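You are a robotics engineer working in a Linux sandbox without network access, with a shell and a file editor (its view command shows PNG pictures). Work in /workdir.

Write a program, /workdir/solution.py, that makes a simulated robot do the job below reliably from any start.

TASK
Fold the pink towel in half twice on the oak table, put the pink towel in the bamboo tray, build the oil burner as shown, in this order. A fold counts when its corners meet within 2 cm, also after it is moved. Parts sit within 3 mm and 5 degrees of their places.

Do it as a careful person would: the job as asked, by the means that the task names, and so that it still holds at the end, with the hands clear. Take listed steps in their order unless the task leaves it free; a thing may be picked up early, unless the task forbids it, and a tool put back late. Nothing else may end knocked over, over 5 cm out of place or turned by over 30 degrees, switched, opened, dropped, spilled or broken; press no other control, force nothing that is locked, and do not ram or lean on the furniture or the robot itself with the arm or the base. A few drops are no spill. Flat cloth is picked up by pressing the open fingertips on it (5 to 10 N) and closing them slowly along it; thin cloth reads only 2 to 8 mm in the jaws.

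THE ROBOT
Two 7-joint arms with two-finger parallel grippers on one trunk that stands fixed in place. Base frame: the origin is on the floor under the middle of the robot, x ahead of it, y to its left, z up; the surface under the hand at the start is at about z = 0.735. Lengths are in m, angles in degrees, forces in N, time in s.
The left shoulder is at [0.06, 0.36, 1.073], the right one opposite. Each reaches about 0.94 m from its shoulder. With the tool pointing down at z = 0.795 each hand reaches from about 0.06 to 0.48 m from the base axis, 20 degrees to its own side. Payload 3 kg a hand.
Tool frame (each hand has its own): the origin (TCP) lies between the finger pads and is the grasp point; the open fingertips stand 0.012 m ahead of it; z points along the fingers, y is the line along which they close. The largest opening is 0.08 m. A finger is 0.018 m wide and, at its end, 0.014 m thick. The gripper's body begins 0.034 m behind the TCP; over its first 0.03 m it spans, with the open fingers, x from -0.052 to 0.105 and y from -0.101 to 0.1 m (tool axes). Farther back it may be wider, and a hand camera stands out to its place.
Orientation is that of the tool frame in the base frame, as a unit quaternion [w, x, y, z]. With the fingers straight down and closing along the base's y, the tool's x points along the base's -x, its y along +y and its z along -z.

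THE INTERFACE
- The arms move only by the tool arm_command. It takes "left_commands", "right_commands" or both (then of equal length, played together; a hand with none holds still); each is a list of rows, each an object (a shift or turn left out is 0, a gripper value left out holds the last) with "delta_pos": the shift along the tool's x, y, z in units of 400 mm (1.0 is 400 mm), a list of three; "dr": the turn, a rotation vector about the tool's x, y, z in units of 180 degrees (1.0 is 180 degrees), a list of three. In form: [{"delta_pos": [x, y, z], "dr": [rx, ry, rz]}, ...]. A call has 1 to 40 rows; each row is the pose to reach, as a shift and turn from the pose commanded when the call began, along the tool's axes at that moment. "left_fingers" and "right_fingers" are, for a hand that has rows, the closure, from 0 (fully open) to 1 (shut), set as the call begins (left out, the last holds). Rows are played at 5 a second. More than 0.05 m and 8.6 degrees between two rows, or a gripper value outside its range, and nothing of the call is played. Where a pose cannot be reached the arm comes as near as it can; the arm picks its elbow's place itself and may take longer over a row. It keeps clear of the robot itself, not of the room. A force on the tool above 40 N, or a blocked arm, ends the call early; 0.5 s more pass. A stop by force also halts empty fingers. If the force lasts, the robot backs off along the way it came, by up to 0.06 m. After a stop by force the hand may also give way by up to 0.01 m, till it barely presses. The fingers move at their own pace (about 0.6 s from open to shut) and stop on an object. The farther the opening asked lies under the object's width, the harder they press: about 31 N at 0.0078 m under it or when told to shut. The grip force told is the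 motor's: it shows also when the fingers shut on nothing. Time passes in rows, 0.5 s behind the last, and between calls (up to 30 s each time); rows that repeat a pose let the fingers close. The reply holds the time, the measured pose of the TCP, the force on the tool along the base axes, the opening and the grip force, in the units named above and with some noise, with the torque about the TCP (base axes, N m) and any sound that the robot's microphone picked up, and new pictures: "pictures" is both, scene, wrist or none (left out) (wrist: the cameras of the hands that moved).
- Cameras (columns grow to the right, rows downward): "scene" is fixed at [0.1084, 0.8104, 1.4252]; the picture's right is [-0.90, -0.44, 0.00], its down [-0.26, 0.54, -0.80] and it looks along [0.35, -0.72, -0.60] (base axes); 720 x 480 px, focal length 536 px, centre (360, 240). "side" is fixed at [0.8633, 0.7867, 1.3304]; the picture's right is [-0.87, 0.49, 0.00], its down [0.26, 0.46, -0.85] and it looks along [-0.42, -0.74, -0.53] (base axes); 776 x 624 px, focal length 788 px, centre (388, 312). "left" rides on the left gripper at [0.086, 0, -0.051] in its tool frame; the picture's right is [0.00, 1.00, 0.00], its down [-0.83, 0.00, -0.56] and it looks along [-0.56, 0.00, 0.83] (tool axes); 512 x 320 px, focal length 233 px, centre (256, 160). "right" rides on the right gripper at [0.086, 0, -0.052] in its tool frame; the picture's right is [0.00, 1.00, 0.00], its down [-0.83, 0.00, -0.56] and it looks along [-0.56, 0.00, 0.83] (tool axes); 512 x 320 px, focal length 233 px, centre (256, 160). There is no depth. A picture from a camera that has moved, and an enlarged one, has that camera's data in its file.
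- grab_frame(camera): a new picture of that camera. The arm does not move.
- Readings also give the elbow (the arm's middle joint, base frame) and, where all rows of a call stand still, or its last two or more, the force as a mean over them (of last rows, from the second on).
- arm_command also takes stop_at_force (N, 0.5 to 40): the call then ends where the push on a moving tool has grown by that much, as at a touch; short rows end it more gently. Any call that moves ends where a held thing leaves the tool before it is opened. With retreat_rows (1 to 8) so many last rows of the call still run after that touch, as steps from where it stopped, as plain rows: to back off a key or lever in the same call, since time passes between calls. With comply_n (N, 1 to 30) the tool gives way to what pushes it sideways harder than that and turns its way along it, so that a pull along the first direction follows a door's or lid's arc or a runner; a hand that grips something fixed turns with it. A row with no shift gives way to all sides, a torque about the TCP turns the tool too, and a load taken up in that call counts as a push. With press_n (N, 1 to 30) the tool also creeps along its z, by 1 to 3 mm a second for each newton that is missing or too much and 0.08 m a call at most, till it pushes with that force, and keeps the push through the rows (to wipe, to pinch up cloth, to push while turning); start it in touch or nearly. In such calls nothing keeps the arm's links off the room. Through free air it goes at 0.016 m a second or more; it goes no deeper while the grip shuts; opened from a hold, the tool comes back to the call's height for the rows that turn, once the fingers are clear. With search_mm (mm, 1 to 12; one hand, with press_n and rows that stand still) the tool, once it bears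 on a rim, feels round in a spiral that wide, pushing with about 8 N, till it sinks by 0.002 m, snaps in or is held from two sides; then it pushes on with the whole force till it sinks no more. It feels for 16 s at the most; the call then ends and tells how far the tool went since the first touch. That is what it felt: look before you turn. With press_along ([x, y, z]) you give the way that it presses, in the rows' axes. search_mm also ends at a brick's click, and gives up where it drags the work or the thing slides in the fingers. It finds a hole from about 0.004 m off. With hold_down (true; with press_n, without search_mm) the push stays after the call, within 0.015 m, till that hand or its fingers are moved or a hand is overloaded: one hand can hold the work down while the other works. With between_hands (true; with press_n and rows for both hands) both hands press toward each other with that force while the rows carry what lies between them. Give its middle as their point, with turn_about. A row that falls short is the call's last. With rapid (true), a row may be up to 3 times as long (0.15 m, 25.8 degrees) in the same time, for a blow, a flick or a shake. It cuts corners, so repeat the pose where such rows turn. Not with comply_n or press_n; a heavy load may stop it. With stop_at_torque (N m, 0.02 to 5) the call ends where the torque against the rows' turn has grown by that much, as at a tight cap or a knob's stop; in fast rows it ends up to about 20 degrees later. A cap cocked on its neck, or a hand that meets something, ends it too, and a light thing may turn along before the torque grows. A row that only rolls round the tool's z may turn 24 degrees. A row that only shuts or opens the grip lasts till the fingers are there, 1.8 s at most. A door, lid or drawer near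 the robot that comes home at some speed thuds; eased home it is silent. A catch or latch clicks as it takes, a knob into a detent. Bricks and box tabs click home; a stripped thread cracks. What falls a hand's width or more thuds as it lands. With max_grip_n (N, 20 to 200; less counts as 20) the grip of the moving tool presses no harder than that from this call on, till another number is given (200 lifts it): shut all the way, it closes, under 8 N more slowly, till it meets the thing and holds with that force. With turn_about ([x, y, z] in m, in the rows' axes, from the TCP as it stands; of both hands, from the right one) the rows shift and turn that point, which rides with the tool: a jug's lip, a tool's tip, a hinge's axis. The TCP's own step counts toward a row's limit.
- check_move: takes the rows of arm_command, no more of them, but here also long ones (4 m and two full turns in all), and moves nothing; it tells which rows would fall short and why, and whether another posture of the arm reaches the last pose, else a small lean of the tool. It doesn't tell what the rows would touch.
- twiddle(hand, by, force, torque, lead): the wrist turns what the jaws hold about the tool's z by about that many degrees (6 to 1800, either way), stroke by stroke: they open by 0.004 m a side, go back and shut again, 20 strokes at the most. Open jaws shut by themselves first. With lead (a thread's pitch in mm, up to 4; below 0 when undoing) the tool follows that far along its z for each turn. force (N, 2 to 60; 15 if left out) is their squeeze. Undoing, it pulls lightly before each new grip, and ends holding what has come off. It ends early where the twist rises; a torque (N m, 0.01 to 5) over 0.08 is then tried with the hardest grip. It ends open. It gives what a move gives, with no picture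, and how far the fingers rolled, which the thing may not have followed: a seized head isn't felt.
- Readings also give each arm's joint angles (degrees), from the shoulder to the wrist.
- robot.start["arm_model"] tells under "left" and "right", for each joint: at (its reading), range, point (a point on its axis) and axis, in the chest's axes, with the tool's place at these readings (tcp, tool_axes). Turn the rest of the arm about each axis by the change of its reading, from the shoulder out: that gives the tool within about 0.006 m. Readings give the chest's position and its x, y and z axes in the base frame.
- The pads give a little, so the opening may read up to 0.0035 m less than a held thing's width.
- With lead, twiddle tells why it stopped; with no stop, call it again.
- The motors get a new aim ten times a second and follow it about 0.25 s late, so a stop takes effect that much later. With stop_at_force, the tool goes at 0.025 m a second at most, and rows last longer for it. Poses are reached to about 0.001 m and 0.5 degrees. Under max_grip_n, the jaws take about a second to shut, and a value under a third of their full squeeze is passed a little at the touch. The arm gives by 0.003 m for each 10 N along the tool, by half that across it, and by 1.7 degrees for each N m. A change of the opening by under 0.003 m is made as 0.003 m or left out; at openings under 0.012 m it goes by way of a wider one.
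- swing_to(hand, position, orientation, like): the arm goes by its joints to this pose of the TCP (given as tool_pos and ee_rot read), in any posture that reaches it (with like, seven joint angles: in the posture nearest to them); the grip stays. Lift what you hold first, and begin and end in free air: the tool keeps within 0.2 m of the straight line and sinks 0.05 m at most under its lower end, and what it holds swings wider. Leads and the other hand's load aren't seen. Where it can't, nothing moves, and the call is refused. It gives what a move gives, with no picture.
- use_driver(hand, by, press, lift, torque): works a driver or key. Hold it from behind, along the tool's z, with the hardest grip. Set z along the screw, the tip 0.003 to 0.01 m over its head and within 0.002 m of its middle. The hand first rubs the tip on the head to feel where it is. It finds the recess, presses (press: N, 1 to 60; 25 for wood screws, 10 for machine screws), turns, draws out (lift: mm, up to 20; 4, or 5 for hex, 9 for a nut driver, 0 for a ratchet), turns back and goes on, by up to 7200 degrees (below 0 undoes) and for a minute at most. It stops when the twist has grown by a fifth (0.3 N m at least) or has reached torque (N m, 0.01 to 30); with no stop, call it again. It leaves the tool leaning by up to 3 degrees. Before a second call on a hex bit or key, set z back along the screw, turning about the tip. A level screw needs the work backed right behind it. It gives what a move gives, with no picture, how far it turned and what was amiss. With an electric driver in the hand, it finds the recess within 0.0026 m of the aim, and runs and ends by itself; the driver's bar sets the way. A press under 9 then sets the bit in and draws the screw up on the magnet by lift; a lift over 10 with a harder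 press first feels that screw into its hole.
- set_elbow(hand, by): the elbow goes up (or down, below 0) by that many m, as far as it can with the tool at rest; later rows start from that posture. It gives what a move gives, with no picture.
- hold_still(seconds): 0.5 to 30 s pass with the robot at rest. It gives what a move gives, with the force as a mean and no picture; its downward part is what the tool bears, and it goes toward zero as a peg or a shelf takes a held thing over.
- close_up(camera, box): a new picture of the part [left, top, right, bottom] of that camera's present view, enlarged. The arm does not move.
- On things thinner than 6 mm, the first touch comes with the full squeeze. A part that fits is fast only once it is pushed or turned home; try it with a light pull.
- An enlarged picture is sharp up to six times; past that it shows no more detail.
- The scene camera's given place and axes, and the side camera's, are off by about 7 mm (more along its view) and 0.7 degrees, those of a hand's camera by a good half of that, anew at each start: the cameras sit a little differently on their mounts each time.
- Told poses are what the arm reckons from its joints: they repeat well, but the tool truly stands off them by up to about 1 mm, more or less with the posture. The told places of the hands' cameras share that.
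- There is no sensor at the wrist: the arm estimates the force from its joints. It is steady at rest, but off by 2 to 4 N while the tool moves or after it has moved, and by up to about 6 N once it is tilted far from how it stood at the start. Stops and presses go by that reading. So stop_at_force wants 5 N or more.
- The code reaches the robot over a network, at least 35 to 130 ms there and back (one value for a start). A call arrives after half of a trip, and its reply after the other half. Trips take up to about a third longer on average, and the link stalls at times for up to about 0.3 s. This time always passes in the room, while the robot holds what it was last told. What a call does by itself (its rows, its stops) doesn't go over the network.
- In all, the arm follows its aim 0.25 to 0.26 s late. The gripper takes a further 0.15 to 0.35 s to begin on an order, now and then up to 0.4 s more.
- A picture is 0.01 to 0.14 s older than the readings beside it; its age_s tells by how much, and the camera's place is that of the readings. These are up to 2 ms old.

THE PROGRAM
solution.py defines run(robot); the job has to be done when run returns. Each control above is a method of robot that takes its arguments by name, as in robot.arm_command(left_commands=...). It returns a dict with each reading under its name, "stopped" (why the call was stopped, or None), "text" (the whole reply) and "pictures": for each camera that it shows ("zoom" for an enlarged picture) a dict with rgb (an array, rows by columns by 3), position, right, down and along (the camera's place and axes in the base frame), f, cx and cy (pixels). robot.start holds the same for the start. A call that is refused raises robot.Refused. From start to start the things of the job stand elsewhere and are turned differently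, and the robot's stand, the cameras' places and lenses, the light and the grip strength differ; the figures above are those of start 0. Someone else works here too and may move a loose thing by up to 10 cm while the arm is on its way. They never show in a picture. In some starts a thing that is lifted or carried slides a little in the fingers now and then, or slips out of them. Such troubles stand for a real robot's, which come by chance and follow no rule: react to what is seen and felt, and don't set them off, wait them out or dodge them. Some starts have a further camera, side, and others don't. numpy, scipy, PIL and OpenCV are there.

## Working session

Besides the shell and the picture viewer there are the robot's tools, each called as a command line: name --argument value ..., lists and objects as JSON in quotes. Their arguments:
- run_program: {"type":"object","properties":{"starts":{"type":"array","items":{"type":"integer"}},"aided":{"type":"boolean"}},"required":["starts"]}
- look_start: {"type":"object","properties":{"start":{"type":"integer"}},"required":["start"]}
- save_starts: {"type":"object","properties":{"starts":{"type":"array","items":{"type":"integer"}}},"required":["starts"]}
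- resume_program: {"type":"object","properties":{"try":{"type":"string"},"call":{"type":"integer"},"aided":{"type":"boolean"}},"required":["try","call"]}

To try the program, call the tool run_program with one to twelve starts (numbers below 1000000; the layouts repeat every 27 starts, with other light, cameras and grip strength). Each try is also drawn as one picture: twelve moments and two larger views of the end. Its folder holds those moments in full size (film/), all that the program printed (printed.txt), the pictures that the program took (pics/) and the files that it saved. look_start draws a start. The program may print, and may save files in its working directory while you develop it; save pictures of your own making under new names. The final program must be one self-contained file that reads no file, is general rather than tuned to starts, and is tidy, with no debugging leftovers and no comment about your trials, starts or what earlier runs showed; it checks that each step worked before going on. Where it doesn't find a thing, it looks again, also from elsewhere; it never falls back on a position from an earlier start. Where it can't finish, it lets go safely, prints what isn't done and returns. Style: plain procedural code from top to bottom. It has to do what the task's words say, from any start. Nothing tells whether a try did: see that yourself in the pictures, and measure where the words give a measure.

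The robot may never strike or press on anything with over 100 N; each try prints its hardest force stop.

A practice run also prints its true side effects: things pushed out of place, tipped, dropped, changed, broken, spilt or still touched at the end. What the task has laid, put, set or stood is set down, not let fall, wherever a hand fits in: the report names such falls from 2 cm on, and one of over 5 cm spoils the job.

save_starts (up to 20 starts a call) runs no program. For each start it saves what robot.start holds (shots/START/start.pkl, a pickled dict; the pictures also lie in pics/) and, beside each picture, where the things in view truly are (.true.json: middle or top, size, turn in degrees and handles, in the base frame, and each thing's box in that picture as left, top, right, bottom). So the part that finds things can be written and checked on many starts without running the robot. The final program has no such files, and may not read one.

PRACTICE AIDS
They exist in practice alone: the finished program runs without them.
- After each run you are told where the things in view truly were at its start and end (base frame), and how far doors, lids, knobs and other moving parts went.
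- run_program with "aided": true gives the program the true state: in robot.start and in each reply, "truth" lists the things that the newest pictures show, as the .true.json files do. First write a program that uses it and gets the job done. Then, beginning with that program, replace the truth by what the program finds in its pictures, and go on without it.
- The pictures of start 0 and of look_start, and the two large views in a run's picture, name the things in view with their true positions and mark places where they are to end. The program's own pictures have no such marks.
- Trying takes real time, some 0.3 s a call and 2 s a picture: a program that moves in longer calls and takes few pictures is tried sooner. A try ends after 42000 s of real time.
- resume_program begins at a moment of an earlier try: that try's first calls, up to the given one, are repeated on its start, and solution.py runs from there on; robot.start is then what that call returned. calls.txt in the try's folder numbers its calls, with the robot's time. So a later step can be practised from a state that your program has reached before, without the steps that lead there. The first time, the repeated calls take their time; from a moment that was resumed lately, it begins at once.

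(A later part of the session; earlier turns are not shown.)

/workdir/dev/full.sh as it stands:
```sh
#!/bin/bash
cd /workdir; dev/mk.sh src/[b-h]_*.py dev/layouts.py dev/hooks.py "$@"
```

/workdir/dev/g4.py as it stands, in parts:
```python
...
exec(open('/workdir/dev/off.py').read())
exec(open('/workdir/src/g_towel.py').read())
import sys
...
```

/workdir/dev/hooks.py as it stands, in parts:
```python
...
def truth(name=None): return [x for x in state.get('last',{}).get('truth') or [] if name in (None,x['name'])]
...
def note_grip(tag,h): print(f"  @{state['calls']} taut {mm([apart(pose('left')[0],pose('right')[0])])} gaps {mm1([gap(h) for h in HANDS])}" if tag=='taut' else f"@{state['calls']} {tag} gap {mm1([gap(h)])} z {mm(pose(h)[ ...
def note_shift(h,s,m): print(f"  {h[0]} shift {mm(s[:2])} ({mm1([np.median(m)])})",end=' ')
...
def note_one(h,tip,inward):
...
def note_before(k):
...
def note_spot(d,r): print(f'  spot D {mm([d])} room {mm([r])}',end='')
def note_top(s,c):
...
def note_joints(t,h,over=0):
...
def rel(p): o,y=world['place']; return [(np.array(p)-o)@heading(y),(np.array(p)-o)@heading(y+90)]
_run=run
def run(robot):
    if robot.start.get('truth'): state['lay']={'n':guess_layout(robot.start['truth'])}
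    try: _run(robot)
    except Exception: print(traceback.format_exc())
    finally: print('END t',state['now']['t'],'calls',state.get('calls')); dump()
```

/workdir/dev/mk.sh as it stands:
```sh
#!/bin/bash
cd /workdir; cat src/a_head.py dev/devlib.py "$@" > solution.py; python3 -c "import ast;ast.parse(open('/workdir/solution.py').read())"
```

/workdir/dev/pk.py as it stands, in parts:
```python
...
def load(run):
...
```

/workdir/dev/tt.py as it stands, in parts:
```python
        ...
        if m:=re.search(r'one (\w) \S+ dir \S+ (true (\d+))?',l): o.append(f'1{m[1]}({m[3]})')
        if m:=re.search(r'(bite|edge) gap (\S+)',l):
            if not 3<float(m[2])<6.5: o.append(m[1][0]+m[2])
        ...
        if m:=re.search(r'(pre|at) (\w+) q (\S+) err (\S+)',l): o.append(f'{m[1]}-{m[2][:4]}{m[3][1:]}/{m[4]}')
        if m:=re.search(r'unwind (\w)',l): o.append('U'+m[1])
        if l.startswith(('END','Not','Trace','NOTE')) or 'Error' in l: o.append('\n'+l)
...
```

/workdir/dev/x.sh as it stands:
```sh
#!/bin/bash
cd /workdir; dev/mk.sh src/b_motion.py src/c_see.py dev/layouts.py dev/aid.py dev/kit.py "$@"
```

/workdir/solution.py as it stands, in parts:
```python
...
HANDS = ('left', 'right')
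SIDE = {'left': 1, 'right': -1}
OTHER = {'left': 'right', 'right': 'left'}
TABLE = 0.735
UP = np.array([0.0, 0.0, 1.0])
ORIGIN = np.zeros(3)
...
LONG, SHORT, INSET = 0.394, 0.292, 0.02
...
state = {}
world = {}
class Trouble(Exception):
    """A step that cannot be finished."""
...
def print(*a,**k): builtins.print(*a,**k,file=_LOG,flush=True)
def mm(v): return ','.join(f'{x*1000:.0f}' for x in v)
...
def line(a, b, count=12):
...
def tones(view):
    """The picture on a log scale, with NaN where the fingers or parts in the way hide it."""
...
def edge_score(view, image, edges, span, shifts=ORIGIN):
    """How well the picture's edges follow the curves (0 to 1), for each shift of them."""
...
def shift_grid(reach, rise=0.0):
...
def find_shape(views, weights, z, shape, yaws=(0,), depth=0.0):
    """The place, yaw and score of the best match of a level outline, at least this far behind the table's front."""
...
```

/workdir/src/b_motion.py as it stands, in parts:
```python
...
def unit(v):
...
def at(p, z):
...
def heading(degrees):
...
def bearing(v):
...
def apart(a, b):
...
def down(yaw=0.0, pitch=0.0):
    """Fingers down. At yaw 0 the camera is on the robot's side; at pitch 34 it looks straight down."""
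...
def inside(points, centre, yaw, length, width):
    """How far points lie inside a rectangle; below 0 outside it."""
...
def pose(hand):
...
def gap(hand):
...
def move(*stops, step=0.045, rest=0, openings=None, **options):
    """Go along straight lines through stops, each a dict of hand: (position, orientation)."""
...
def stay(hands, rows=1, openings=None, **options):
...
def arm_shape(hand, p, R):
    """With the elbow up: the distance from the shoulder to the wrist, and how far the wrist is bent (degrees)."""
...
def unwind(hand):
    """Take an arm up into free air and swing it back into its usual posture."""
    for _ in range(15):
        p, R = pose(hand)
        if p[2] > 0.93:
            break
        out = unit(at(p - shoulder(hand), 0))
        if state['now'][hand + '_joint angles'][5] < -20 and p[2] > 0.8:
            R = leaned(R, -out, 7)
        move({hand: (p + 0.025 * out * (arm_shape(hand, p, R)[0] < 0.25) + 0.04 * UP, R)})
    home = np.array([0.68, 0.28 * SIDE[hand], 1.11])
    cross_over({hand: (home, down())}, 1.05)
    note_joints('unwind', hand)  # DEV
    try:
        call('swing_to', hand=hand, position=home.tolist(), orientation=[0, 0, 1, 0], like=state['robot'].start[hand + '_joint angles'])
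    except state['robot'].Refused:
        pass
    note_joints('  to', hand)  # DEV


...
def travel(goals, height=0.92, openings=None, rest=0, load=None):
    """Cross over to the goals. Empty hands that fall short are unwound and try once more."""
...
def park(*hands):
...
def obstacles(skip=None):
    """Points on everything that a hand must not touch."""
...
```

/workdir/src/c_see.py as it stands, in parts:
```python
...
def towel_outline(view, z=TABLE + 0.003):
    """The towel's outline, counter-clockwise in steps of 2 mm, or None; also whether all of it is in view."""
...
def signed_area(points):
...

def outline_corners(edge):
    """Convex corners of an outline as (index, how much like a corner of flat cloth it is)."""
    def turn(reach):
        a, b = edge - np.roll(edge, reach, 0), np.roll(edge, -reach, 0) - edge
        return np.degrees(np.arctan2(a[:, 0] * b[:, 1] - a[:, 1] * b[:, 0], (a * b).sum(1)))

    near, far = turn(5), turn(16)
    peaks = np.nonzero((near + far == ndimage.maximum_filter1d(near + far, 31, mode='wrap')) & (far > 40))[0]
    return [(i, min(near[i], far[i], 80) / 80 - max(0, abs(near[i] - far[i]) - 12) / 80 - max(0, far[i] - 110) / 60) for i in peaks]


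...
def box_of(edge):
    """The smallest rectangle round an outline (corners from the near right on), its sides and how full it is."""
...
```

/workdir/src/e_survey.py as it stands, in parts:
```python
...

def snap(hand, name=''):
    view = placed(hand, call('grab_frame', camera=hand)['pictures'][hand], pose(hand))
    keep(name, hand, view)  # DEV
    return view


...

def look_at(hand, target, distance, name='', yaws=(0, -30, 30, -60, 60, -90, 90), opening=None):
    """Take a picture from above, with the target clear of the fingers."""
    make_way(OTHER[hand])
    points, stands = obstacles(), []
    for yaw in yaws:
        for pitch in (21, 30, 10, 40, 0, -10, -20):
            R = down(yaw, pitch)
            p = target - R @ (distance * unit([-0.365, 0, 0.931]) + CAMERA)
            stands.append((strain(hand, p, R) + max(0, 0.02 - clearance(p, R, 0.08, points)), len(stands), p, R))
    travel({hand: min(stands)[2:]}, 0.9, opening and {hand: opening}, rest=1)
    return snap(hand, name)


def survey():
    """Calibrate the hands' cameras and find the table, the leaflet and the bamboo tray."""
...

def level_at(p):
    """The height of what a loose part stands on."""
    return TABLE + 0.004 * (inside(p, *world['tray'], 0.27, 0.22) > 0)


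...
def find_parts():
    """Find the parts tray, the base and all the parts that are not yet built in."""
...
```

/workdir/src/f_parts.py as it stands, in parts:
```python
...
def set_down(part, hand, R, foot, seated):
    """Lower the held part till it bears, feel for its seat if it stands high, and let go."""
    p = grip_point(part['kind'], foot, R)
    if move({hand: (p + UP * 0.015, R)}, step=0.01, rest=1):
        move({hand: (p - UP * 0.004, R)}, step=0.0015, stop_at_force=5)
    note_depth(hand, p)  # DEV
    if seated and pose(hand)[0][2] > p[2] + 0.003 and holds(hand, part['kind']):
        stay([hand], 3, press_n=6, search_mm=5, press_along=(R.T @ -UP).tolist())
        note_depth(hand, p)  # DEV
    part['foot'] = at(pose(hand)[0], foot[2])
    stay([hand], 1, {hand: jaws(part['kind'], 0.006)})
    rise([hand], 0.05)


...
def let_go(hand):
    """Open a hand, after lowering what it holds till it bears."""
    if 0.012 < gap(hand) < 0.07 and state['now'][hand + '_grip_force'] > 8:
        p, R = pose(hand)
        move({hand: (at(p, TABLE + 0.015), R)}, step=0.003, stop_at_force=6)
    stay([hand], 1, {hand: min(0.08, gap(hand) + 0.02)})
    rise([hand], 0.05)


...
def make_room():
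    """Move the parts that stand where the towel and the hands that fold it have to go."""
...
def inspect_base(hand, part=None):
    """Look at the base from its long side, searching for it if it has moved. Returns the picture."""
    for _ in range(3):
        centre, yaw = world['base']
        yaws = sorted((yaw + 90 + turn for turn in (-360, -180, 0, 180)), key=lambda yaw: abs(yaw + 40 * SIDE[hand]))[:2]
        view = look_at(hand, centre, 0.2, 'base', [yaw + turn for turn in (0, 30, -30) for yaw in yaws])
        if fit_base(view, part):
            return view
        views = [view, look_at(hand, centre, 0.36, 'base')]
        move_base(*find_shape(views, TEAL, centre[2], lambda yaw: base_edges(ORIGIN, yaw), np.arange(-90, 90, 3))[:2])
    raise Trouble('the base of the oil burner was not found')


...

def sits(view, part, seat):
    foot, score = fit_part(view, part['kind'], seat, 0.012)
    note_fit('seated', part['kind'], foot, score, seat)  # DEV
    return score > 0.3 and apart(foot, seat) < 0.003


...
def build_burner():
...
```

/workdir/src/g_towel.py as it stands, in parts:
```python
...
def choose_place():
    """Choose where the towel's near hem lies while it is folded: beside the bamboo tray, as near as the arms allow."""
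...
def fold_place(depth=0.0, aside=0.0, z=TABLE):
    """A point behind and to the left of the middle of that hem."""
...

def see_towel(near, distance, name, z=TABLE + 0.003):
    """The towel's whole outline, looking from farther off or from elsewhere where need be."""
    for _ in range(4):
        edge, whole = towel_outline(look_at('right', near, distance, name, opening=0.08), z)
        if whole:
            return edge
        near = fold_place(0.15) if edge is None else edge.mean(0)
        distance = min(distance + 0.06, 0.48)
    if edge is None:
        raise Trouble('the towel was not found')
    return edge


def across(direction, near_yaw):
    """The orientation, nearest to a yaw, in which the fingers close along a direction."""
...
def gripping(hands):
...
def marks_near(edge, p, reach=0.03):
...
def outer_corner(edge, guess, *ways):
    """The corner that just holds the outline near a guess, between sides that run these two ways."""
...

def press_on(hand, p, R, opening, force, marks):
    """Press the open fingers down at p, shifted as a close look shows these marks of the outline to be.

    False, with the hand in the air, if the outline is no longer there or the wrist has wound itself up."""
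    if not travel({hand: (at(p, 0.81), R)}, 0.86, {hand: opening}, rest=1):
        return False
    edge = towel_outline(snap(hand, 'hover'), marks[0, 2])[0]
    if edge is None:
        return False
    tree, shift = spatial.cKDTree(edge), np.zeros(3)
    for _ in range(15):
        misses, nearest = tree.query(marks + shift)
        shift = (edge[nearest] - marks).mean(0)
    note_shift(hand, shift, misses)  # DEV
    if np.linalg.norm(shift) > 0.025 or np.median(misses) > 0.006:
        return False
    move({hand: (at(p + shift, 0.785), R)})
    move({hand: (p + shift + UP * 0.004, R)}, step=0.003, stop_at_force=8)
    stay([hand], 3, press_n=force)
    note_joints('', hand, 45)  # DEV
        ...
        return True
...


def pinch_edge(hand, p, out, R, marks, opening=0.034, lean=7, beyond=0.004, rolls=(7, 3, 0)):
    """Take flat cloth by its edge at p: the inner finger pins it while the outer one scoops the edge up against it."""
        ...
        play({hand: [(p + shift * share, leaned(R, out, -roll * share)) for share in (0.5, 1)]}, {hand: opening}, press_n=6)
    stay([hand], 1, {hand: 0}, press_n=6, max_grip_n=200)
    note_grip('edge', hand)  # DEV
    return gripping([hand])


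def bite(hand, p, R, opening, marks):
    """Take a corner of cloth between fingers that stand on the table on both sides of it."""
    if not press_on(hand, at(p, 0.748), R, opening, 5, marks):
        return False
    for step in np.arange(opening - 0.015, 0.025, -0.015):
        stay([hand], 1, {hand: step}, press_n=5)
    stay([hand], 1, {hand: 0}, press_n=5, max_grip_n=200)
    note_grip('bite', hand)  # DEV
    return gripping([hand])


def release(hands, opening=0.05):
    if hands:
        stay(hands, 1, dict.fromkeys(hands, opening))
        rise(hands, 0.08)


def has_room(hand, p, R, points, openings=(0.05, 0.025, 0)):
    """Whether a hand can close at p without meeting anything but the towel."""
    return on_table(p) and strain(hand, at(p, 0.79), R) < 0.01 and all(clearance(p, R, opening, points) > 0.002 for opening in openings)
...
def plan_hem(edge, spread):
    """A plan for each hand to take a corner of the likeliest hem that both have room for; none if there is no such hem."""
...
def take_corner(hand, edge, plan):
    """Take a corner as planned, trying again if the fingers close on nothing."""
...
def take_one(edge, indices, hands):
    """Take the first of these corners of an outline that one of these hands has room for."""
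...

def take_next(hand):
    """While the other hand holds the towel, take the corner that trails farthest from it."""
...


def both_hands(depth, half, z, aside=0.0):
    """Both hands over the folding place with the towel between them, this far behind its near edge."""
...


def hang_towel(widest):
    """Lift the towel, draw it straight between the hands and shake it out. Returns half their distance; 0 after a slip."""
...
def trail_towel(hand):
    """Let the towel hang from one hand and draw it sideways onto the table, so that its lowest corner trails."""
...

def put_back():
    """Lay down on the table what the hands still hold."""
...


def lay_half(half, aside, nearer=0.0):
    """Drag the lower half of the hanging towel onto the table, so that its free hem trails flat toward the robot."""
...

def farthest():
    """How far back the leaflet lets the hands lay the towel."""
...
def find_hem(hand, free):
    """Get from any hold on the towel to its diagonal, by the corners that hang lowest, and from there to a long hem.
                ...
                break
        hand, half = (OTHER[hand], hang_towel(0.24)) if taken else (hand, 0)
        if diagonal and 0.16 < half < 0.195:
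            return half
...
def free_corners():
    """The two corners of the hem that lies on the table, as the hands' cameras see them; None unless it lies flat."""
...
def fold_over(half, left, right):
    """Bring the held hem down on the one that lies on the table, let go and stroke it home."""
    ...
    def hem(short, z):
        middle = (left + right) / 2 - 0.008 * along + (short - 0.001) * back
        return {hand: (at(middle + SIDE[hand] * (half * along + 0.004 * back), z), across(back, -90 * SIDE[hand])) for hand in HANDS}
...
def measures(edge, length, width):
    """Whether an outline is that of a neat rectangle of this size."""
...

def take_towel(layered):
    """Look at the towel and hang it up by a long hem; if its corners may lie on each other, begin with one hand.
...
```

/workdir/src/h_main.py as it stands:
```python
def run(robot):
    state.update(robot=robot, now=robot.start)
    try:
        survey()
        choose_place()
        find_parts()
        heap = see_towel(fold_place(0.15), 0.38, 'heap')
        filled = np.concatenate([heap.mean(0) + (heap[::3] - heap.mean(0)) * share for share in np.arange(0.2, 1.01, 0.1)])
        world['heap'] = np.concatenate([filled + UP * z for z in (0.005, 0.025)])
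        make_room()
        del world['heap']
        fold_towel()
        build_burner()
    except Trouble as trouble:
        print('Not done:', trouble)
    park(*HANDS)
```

```bash
cd /workdir && cp -r src tmp/src_064 && python3 - <<'E'
p='src/g_towel.py'; s=open(p).read()
def rep(a,b,n=1):
    global s
    assert s.count(a)>=1,a
    s=s.replace(a,b)
def cut(a,b,new):
    global s
    i=s.index(a); j=s.index(b,i) if b else len(s); s=s[:i]+new+s[j:]
cut('def press_on(','def pinch_edge(','''def outline_shift(hand, marks):
    """How far these marks of the towel's outline lie off in a close look; None if the outline is no longer there."""
    edge = towel_outline(snap(hand, 'hover'), marks[0, 2])[0]
    if edge is None:
        return None
    tree, shift = spatial.cKDTree(edge), np.zeros(3)
    for _ in range(15):
        misses, nearest = tree.query(marks + shift)
        shift = (edge[nearest] - marks).mean(0)
    note_shift(hand, shift, misses)  # DEV
    return shift if np.linalg.norm(shift) < 0.03 and np.median(misses) < 0.006 else None


def press_on(hand, p, R, opening, force, marks=None):
    """Press the open fingers down at p, following the marks. False, with the hand in the air, if that can't be done."""
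    if not travel({hand: (at(p, 0.81), R)}, 0.86, {hand: opening}, rest=1):
        return False
    shift = ORIGIN if marks is None else outline_shift(hand, marks)
    if shift is None:
        return False
    move({hand: (at(p + shift, 0.785), R)})
    move({hand: (p + shift + UP * 0.004, R)}, step=0.003, stop_at_force=8)
    stay([hand], 3, press_n=force)
    note_joints('', hand, 45)  # DEV
    if abs(state['now'][hand + '_joint angles'][4]) < 110:
        return True
    unwind(hand)
    return False


def shut_on_cloth(hand, force):
    """Shut the fingers, easing off the table if they jam on it. True if they hold cloth."""
    if not stay([hand], 1, {hand: 0}, press_n=force, max_grip_n=200):
        move({hand: (pose(hand)[0] + UP * 0.002, pose(hand)[1])}, openings={hand: 0}, rest=2)
    return gripping([hand])


''')
rep('''    stay([hand], 1, {hand: 0}, press_n=6, max_grip_n=200)
    note_grip('edge', hand)  # DEV
    return gripping([hand])
''','''    return shut_on_cloth(hand, 6)
''')
cut('def bite(','def release(','''def bite(hand, p, R, opening, marks):
    """Take a corner of cloth between fingers that stand on the table on both sides of it."""
    if not press_on(hand, at(p, 0.748), R, opening, 5, marks):
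        return False
    for step in np.arange(opening - 0.015, 0.025, -0.015):
        stay([hand], 1, {hand: step}, press_n=5)
    return shut_on_cloth(hand, 5)


def gather(hand, p, R):
    """Pinch up a pleat of cloth between fingers that both stand on it."""
    if not press_on(hand, at(p, 0.75), R, 0.05, 8):
        return False
    for step in (0.04, 0.03, 0.02):
        stay([hand], 1, {hand: step}, press_n=8)
    return shut_on_cloth(hand, 8)


''')
cut('def take_next(','def both_hands(','''def take_anywhere(edge, turn):
    """Take the towel somewhere inside its outline; each turn begins at another place."""
    points, middle, contour = obstacles(), edge.mean(0), edge[:, :2].astype(np.float32)
    spots = [middle + share * (p - middle) for share in (0.6, 0.3, 0) for p in np.roll(edge, 70 * turn, 0)[::25]]
    for p in sorted(spots, key=lambda p: cv2.pointPolygonTest(contour, tuple(p[:2]), True) < 0.03):
        for hand in HANDS[::1 if p[1] > fold_place()[1] else -1]:
            for R in (down(-yaw * SIDE[hand]) for yaw in (45, 0, 90)):
                if has_room(hand, at(p, 0.756), R, points):
                    note_one(hand, p, UP)  # DEV
                    park(OTHER[hand])
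                    return gather(hand, p, R)
    return False


def take_next(hand):
    """Take the corner that trails farthest from the other hand, which lets go first if it is in the way."""
    other = OTHER[hand]
    edge = towel_outline(look_at(hand, fold_place(0.09, 0.1 * SIDE[hand] - 0.03), 0.3, 'tip', opening=0.08))[0]
    corners = [] if edge is None else outline_corners(edge)
    indices = sorted((index for index, _ in corners if apart(edge[index], pose(other)[0]) > 0.1),
                     key=lambda index: -SIDE[hand] * edge[index, 1])[:1]
    if indices and apart(edge[indices[0]], pose(other)[0]) < 0.25:
        put_down([other])
    return take_one(edge, indices, [hand])


''')
cut('def put_back():','def lay_half(','''def put_down(hands):
    move({hand: (at(pose(hand)[0], 0.775), pose(hand)[1]) for hand in hands}, step=0.02)
    release(hands)


def put_back():
    """Lay down on the table what the hands still hold."""
    holding = [hand for hand in HANDS if gripping([hand])]
    if holding and pose(holding[0])[0][2] > 0.86:
        holding = holding[:1]
        trail_towel(holding[0])
    if holding:
        put_down(holding)
    release([hand for hand in HANDS if gap(hand) < 0.02])


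''')
rep('''        hand, half = (OTHER[hand], hang_towel(0.24)) if taken else (hand, 0)
''','''        hand, half = OTHER[hand] if taken else hand, hang_towel(0.24) if gripping(HANDS) else 0
''')
rep('(left + right) / 2 - 0.008 * along','(left + right) / 2 - 0.006 * along')
cut('def take_towel(',None,'''def take_towel(turn, method):
    """Look at the towel and hang it up by a long hem.

    A loose 'heap' is taken by its corners, 'layered' cloth only if it lies spread out, a 'tangle' never.
    Returns half the hands' distance, or 0 after a mishap, and whether both hands hold the hem flat."""
    edge = see_towel(fold_place(0.125), 0.39, 'spread')
    spread = signed_area(edge) > 0.62 * LONG * SHORT
    plans = plan_hem(edge, spread) if method == 'heap' or method == 'layered' and spread else {}
    corners = [index for index, _ in sorted(outline_corners(edge), key=lambda corner: -corner[1])]
    if plans:
        park('right')
        if all(take_corner(hand, edge, plans[hand]) for hand in HANDS):
            half = hang_towel(LONG / 2 - 0.005)
            if half > 0.143 or pose('left')[0][2] < 0.86:
                return half, half > LONG / 2 - INSET - 0.008 and all(plan[1] for plan in plans.values())
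    elif not (method == 'heap' and take_one(edge, corners, HANDS)):
        take_anywhere(edge, turn)
    hand = min(HANDS, key=gap)
    return find_hem(hand, 'left' if np.prod((pose(hand)[0] - edge.mean(0))[:2]) > 0 else 'right'), False


def fold_once(method):
    """Hang the towel up by a long hem; fold it if it hangs straight, else lay it out flat and take it anew."""
    mishaps = 0
    for turn in range(14):
        half, straight = take_towel(turn, 'tangle' if mishaps % 3 == 2 else method)
        aside, nearer = (0, 0) if straight else (0.006, 0.012)
        for _ in range(2 if straight else 1):
            laid = half and lay_half(half, aside, nearer)
            corners = laid and straight and free_corners()
            if corners or not laid:
                break
        if corners and fold_over(half, *corners):
            return
        if laid and not corners:
            move(both_hands(min(farthest(), 0.23), half, 0.805, aside), step=0.025)
        method, mishaps = 'layered', 0 if laid else mishaps + 1
        put_back()
    raise Trouble('the towel could not be spread out and folded')


def fold_end(edge):
    """Take the strip by its left end, draw it clear of the bamboo tray and lay that end on the other one."""
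    hand = 'right'
    corner, _, _, left = box_of(edge)[0]
    along = unit(left - corner)
    back, R = np.cross(along, UP), across(along, 0)
    corner, left = outer_corner(edge, corner, back, along), outer_corner(edge, left, back, -along)

    def room(spot):
        within = inside(spot + np.linspace(-0.05, 0.021, 12)[:, None] * along, *world['tray'], 0.27, 0.22)
        return min(0.014, max(-within.max(), within.min() - 0.005))

    def end(short, z, behind=0.0):
        return {hand: (at(corner + (depth + behind) * back + short * along, z), R)}

    spot = max((edge[np.argmin(np.linalg.norm((edge - left - depth * back)[:, :2], axis=1))]
                for depth in (0.06, 0.065, 0.055, 0.07, 0.05, 0.075, 0.08)), key=room)
    depth = (spot - left) @ back
    note_spot(depth, room(spot))  # DEV
    if not (pinch_edge(hand, spot, along, R, marks_near(edge, spot), 0.04, 10, 0.005, (8, 4, 0)) and gap(hand) > 0.0055):
        return False
    p, draw = pose(hand)[0], max(0, world['bamboo'][0][1] + 0.163 - corner[1]) * along
    corner = corner + draw
    if not (move({hand: (at(p, 0.772), R)}, {hand: (at(p + draw, 0.775), R)}, step=0.01)
            and move(end(0.3, 0.86), end(0.19, 0.915), step=0.025)
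            and move(end(0.12, 0.86), end(0.075, 0.81), step=0.02, rest=1) and gripping([hand])):
        return False
    guess = corner  # DEV
    corner = outer_corner(towel_outline(snap(hand, 'top'), TABLE + 0.01)[0], corner, back, along)
    note_top(corner, guess)  # DEV
    move(end(0.044, 0.784, 0.007), end(0.039, 0.782, 0.007), step=0.012)
    note_before(2)  # DEV
    stroke = ((0.029, 0.78), (0.009, 0.778), (-0.035, 0.782), (-0.045, 0.84))
    move(*(end(short, z, 0.007) for short, z in stroke), step=0.015, openings={hand: 0.04})
    return True


def fold_again():
    """Fold the strip in half. False if the first fold turns out untidy."""
    for _ in range(3):
        edge = see_towel(fold_place(0.07), 0.3, 'strip', TABLE + 0.006)
        if not measures(edge, LONG, SHORT / 2):
            return False
        if fold_end(edge):
            return True
        release(['right'])
    return False


def corner_spread(view, guess, ways, level):
    """How far apart the corners of the layers lie: the tips in the outline, and the top layer's corner within it."""
    edge = towel_outline(view, level + 0.008)[0]
    if edge is None or len(marks_near(edge, guess, 0.04)) == 0:
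        return 1.0
    marks = marks_near(edge, guess, 0.04)
    tips = [marks[np.argmin(marks @ (a + 0.4 * b))] for a, b in (ways, ways[::-1])]
    tips += [p for p in edge[turning(edge, 2) > 55] if apart(p, tips[0]) < 0.045]
    start, image, shifts = at(tips[0], level + 0.019), tones(view), shift_grid(0.025) + 0.013 * sum(ways)
    scores = np.min([np.max([edge_score(view, image, line(start + 0.002 * heading(yaw), start + 0.025 * heading(yaw), 16), 1.5, shifts)
                             for yaw in bearing(way) + np.arange(-20, 21, 4)], 0) for way in ways], 0).reshape(51, 51)
    wedges = shifts[((scores == ndimage.maximum_filter(scores, 7)) & (scores >= min(0.55, 0.8 * scores.max()))).ravel(), 0]
    tips.append(start + wedges[np.argmax(wedges @ sum(ways))])
    spread = max(apart(a, b) for a in tips for b in tips)
    note_spread(spread)  # DEV
    return spread


def draw_into_tray(hand, inward):
    """Draw the folded towel into the tray by its corner, so that it trails round to fit, and lower that corner."""
    p, centre = at(pose(hand)[0], 0.782), world['bamboo'][0]
    stops = [(p + 0.135 * (inward - heading(yaw)), down(yaw)) for yaw in np.linspace(bearing(inward), max(105, bearing(inward)), 5)]
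    way = ((-0.01, 0.08, 110), (0.0, 0.035, 115), (0.015, -0.01, 125), (0.04, -0.045, 135), (0.075, -0.058, 145))
    stops += [(at(centre + (x, y, 0), 0.785), down(yaw)) for x, y, yaw in way if centre[1] + y < p[1] or yaw == 145]
    move(*({hand: stop} for stop in stops), step=0.012)
    p, R = pose(hand)
    move({hand: (at(p, min(p[2], 0.76)), R)}, step=0.008)


def put_in_tray(limit):
    """Put the folded towel in the tray by the corner where its four layers end. False if they lie over limit apart."""
    hand, corner, near = 'right', fold_place(0, -LONG / 2), fold_place(0.05, -0.07)
    find_bamboo()
    for depth in (0.031, 0.027, 0.033, 0.03):
        edge = see_towel(near, 0.28, 'packet', TABLE + 0.014)
        if not measures(edge, LONG / 2, SHORT / 2):
            return False
        box = box_of(edge)[0]
        nearest = np.argmin(np.linalg.norm((box - corner)[:, :2], axis=1))
        ways = [unit(box[(nearest + way) % 4] - box[nearest]) for way in (1, -1)]
        corner, inward = outer_corner(edge, box[nearest], *ways), unit(sum(ways))
        p, R = corner + depth * inward, down(bearing(inward))
        travel({hand: (at(p, 0.82), R)}, 0.86, {hand: 0.08}, rest=1)
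        inside_tray = inside(edge, *world['bamboo'], 0.284, 0.23).min() > -0.004
        spread = corner_spread(snap(hand, 'corner'), corner, ways, TABLE + 0.004 * inside_tray)
        if inside_tray or spread > limit + 0.007:
            return spread < limit
        if bite(hand, p, R, 0.08, marks_near(edge, corner)) and gap(hand) > 0.0075:
            draw_into_tray(hand, inward)
            corner, near = pose(hand)[0], world['bamboo'][0]
        release([hand], 0.08)
    return False


def fold_towel():
    """Fold the towel twice and put it in the tray, measuring it after each step; if it is untidy, start afresh."""
    for attempt in range(10):
        fold_once('layered' if attempt else 'heap')
        if fold_again() and put_in_tray(0.018 + 0.0005 * attempt):
            return
    raise Trouble('the towel does not lie neatly folded in the tray')


''')
open(p,'w').write(s)

p='src/c_see.py'; s=open(p).read()
cut('def outline_corners(','    peaks =','''def turning(edge, reach):
    """By how many degrees an outline turns left at each point, seen over this many steps to either side."""
    a, b = edge - np.roll(edge, reach, 0), np.roll(edge, -reach, 0) - edge
    return np.degrees(np.arctan2(a[:, 0] * b[:, 1] - a[:, 1] * b[:, 0], (a * b).sum(1)))


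def outline_corners(edge):
    """Convex corners of an outline as (index, how much like a corner of flat cloth it is)."""
    near, far = turning(edge, 5), turning(edge, 16)
''')
open(p,'w').write(s)

p='src/e_survey.py'; s=open(p).read()
rep("def look_at(hand, target, distance, name='', yaws=(0, -30, 30, -60, 60, -90, 90), opening=None):","def look_at(hand, target, distance, name='', yaws=(0, -30, 30, -60, 60, -90, 90), pitches=(21, 30, 10, 40, 0, -10, -20), opening=None):")
rep("for pitch in (21, 30, 10, 40, 0, -10, -20):","for pitch in pitches:")
rep('''def level_at(p):''','''def find_bamboo():
    """Look at the bamboo tray once more and note its place."""
    view = look_at('right', world['bamboo'][0], 0.36, 'bamboo', opening=0.08)
    centre, yaw, score = find_shape([view], (0.3, 0.4, 0.3), TABLE + 0.02, bamboo_edges, world['bamboo'][1] + np.arange(-9, 10, 3))
    note_bamboo(centre, yaw, score)  # DEV
    if score > 0.3:
        world['bamboo'] = centre, yaw


def level_at(p):''')
rep('''    """The height of what a loose part stands on."""
''','''    """The height of what a loose part stands on."""
''')
open(p,'w').write(s)

p='src/f_parts.py'; s=open(p).read()
rep('''    """Lower the held part till it bears, feel for its seat if it stands high, and let go."""''','''    """Lower the held part till it bears, feel for its seat if it stands high, and let go. Notes whether it sank home."""''')
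rep('''    part['foot'] = at(pose(hand)[0], foot[2])
''','''    part.update(foot=at(pose(hand)[0], foot[2]), home=seated and pose(hand)[0][2] < p[2] + 0.0035)
''')
rep('''    if 0.012 < gap(hand) < 0.07 and state''','''    if 0.0015 < gap(hand) < 0.07 and state''')
rep("[yaw + turn for turn in (0, 30, -30) for yaw in yaws])","[yaw + turn for turn in (0, 30, -30) for yaw in yaws], (0, -10, 45, -20))")
rep('''    return score > 0.3 and apart(foot, seat) < 0.003
''','''    return part.get('home') and score > 0.3 and apart(foot, seat) < (0.0025 if part['kind'] == 'tealight' else 0.006)
''')
rep('''def sits(view, part, seat):
''','''def sits(view, part, seat):
    """Whether a part sank home and is seen in its place. All but the tealight have a seat that centres them."""
''')
open(p,'w').write(s)

p='src/b_motion.py'; s=open(p).read()
rep('''        move({hand: (p + 0.025 * out * (arm_shape(hand, p, R)[0] < 0.25) + 0.04 * UP, R)})
''','''        away = 0.025 * heading(90 * SIDE[hand]) * (apart(p, pose(OTHER[hand])[0]) < 0.3)
        move({hand: (p + 0.025 * out * (arm_shape(hand, p, R)[0] < 0.25) + away + 0.03 * UP, R)})
''')
open(p,'w').write(s)

open('src/h_main.py','w').write('''# ---------------------------------------------------------------- the job

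def prepare():
    """Find everything on the table and clear the place for folding."""
    survey()
    choose_place()
    find_parts()
    edge = see_towel(fold_place(0.15), 0.38, 'heap')
    heap = np.concatenate([edge.mean(0) + (edge[::3] - edge.mean(0)) * share for share in np.arange(0.2, 1.01, 0.1)])
    world['heap'] = np.concatenate([heap + UP * z for z in (0.005, 0.025)])
    make_room()
    del world['heap']


def run(robot):
    state.update(robot=robot, now=robot.start)
    to_do = ['folding the towel and putting it in the tray', 'building the oil burner']
    try:
        prepare()
        fold_towel()
        to_do.pop(0)
        build_burner()
    except (Trouble, robot.Refused) as trouble:
        print('Not done: ' + '; '.join(to_do) + '. Reason:', trouble)
        for hand in HANDS:
            let_go(hand)
    park(*HANDS)
''')

p='dev/hooks.py'; s=open(p).read()
rep("_run=run\n",'''def note_spread(x):
    t=truth('pink towel'); c=t and t[0]['own_corners']; print('  est',mm([x]),'true',c and mm([max(apart(p,q) for p in c for q in c)]))
def note_bamboo(c,yaw,q): print(f"  bamboo {mm((c-world['bamboo'][0])[:2])} {yaw-world['bamboo'][1]:.0f} q {q:.2f}")
_shut=shut_on_cloth
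def shut_on_cloth(h,f):
    r=_shut(h,f); note_grip({5:'bite',6:'edge',8:'gather'}[f],h); return r
CAP=750
class Cap(Exception): pass
_snap=snap
def snap(h,name=''):
    if state['now']['t']>CAP and name in('spread','tip','base','parts','strip'): raise Cap()
    return _snap(h,name)
_run=run
''')
rep("    except Exception: print","    except Cap: print('NOTE cap')\n    except Exception: print")
open(p,'w').write(s)
p='dev/tt.py'; s=open(p).read()
rep("(bite|edge) gap","(bite|edge|gather) gap")
rep("        if m:=re.search(r'unwind","        if m:=re.search(r'est (\\d+) true (\\S+)',l): o.append(f'est{m[1]}')\n        if m:=re.search(r'bamboo (\\S+) (\\S+) q (\\S+)',l):\n            if max(abs(int(x)) for x in m[1].split(','))>5 or float(m[3])<.4: o.append(f'bam{m[1]}/{m[3]}')\n        if m:=re.search(r'unwind")
open(p,'w').write(s)
E
cat > dev/final.py <<'E'
# build the final solution.py from src
import re,glob,ast
s=''.join(open(f).read() for f in sorted(glob.glob('/workdir/src/[a-h]_*.py')))
s=''.join(l for l in s.splitlines(True) if not l.rstrip().endswith('# DEV'))
s=s.replace("def snap(hand, name=''):","def snap(hand):").replace("distance, name='', ","distance, ").replace("distance, name, ","distance, ").replace("snap(hand, name)","snap(hand)")
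s=re.sub(r"(snap\((?:hand|'left'|'right')), '[a-z ]+'(?: \+ kind)?\)",r"\1)",s)
s=re.sub(r", '(?:spread|heap|strip|packet|tip|tips|base|bamboo)'(?=[,)])",lambda m:m[0],s)
s=re.sub(r"((?:look_at|see_towel)\(.*?, 0\.\d+), '[a-z]+'",r"\1",s)
s=re.sub(r"\n{4,}","\n\n\n",s).rstrip()+'\n'
ast.parse(s); open('/workdir/tmp/final.py','w').write(s); print(s.count('\n'),'lines')
E
python3 dev/final.py; grep -n "snap(\|look_at(\|see_towel(" tmp/final.py | cut -c1-170; python3 -m pyflakes tmp/final.py 2>&1 | head
```

```text
1566 lines
706:def snap(hand):
716:def look_at(hand, target, distance, yaws=(0, -30, 30, -60, 60, -90, 90), pitches=(21, 30, 10, 40, 0, -10, -20), opening=None):
726:    return snap(hand)
754:    view = look_at('right', world['bamboo'][0], 0.36, opening=0.08)
818:            views.append(snap('left'))
880:    foot, score = fit_part(snap(hand), kind, part['foot'], 0.014)
885:        foot, score = fit_part(snap(hand), kind, foot, 0.002)
994:        view = look_at(hand, centre, 0.2, [yaw + turn for turn in (0, 30, -30) for yaw in yaws], (0, -10, 45, -20))
997:        views = [view, look_at(hand, centre, 0.36)]
1006:    if fit_base(snap(hand), part):
1056:def see_towel(near, distance, z=TABLE + 0.003):
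1059:        edge, whole = towel_outline(look_at('right', near, distance, opening=0.08), z)
1090:    edge = towel_outline(snap(hand), marks[0, 2])[0]
1244:    edge = towel_outline(look_at(hand, fold_place(0.09, 0.1 * SIDE[hand] - 0.03), 0.3, opening=0.08))[0]
1319:    view = look_at(hand, fold_place(0.09, 0.04 * SIDE[hand]), 0.27, opening=0.08)
1361:    corners = [corner_near(towel_outline(snap(hand))[0], fold_place(0.01, SIDE[hand] * LONG / 2), 0.05)
1397:    edge = see_towel(fold_place(0.125), 0.39)
1459:    corner = outer_corner(towel_outline(snap(hand), TABLE + 0.01)[0], corner, back, along)
1469:        edge = see_towel(fold_place(0.07), 0.3, TABLE + 0.006)
1511:        edge = see_towel(near, 0.28, TABLE + 0.014)
1521:        spread = corner_spread(snap(hand), corner, ways, TABLE + 0.004 * inside_tray)
1547:    edge = see_towel(fold_place(0.15), 0.38)
python3.13: No module named pyflakes
```

```bash
cd /workdir && cat > dev/f5.py <<'E'
exec(open('/workdir/dev/off.py').read())
exec(open('/workdir/src/g_towel.py').read())
import pickle
def note_spread(x): pass
o=[]
for v in pickle.load(open('/workdir/tmp/corner.pkl','rb')):
    world.update(v['lay']['world']); c=v['c']; far=towel_outline(v['far'],TABLE+.014)[0]
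    box=box_of(far)[0]; n=np.argmin(np.linalg.norm((box-c.mean(0))[:,:2],axis=1)); ways=[unit(box[(n+w)%4]-box[n]) for w in(1,-1)]
    o.append((round(max(apart(p,q) for p in c for q in c)*1000),round(1000*corner_spread(v,outer_corner(far,box[n],*ways),ways,TABLE+.004*(v['name']=='after3')))))
print(' '.join('%d/%d'%x for x in sorted(o)))
E
python3 dev/f5.py; dev/full.sh
```

```text
10/7 10/10 11/10 13/11 13/14 14/13 14/19 14/24 15/19 15/20 16/15 16/23 17/7 17/18 17/23 18/16 20/23 21/39 22/23 23/22 25/28 26/9 26/21 26/34 28/24 29/27 32/16 33/31 33/33 35/46 36/39 40/4 40/42 45/19 50/41 83/18
```

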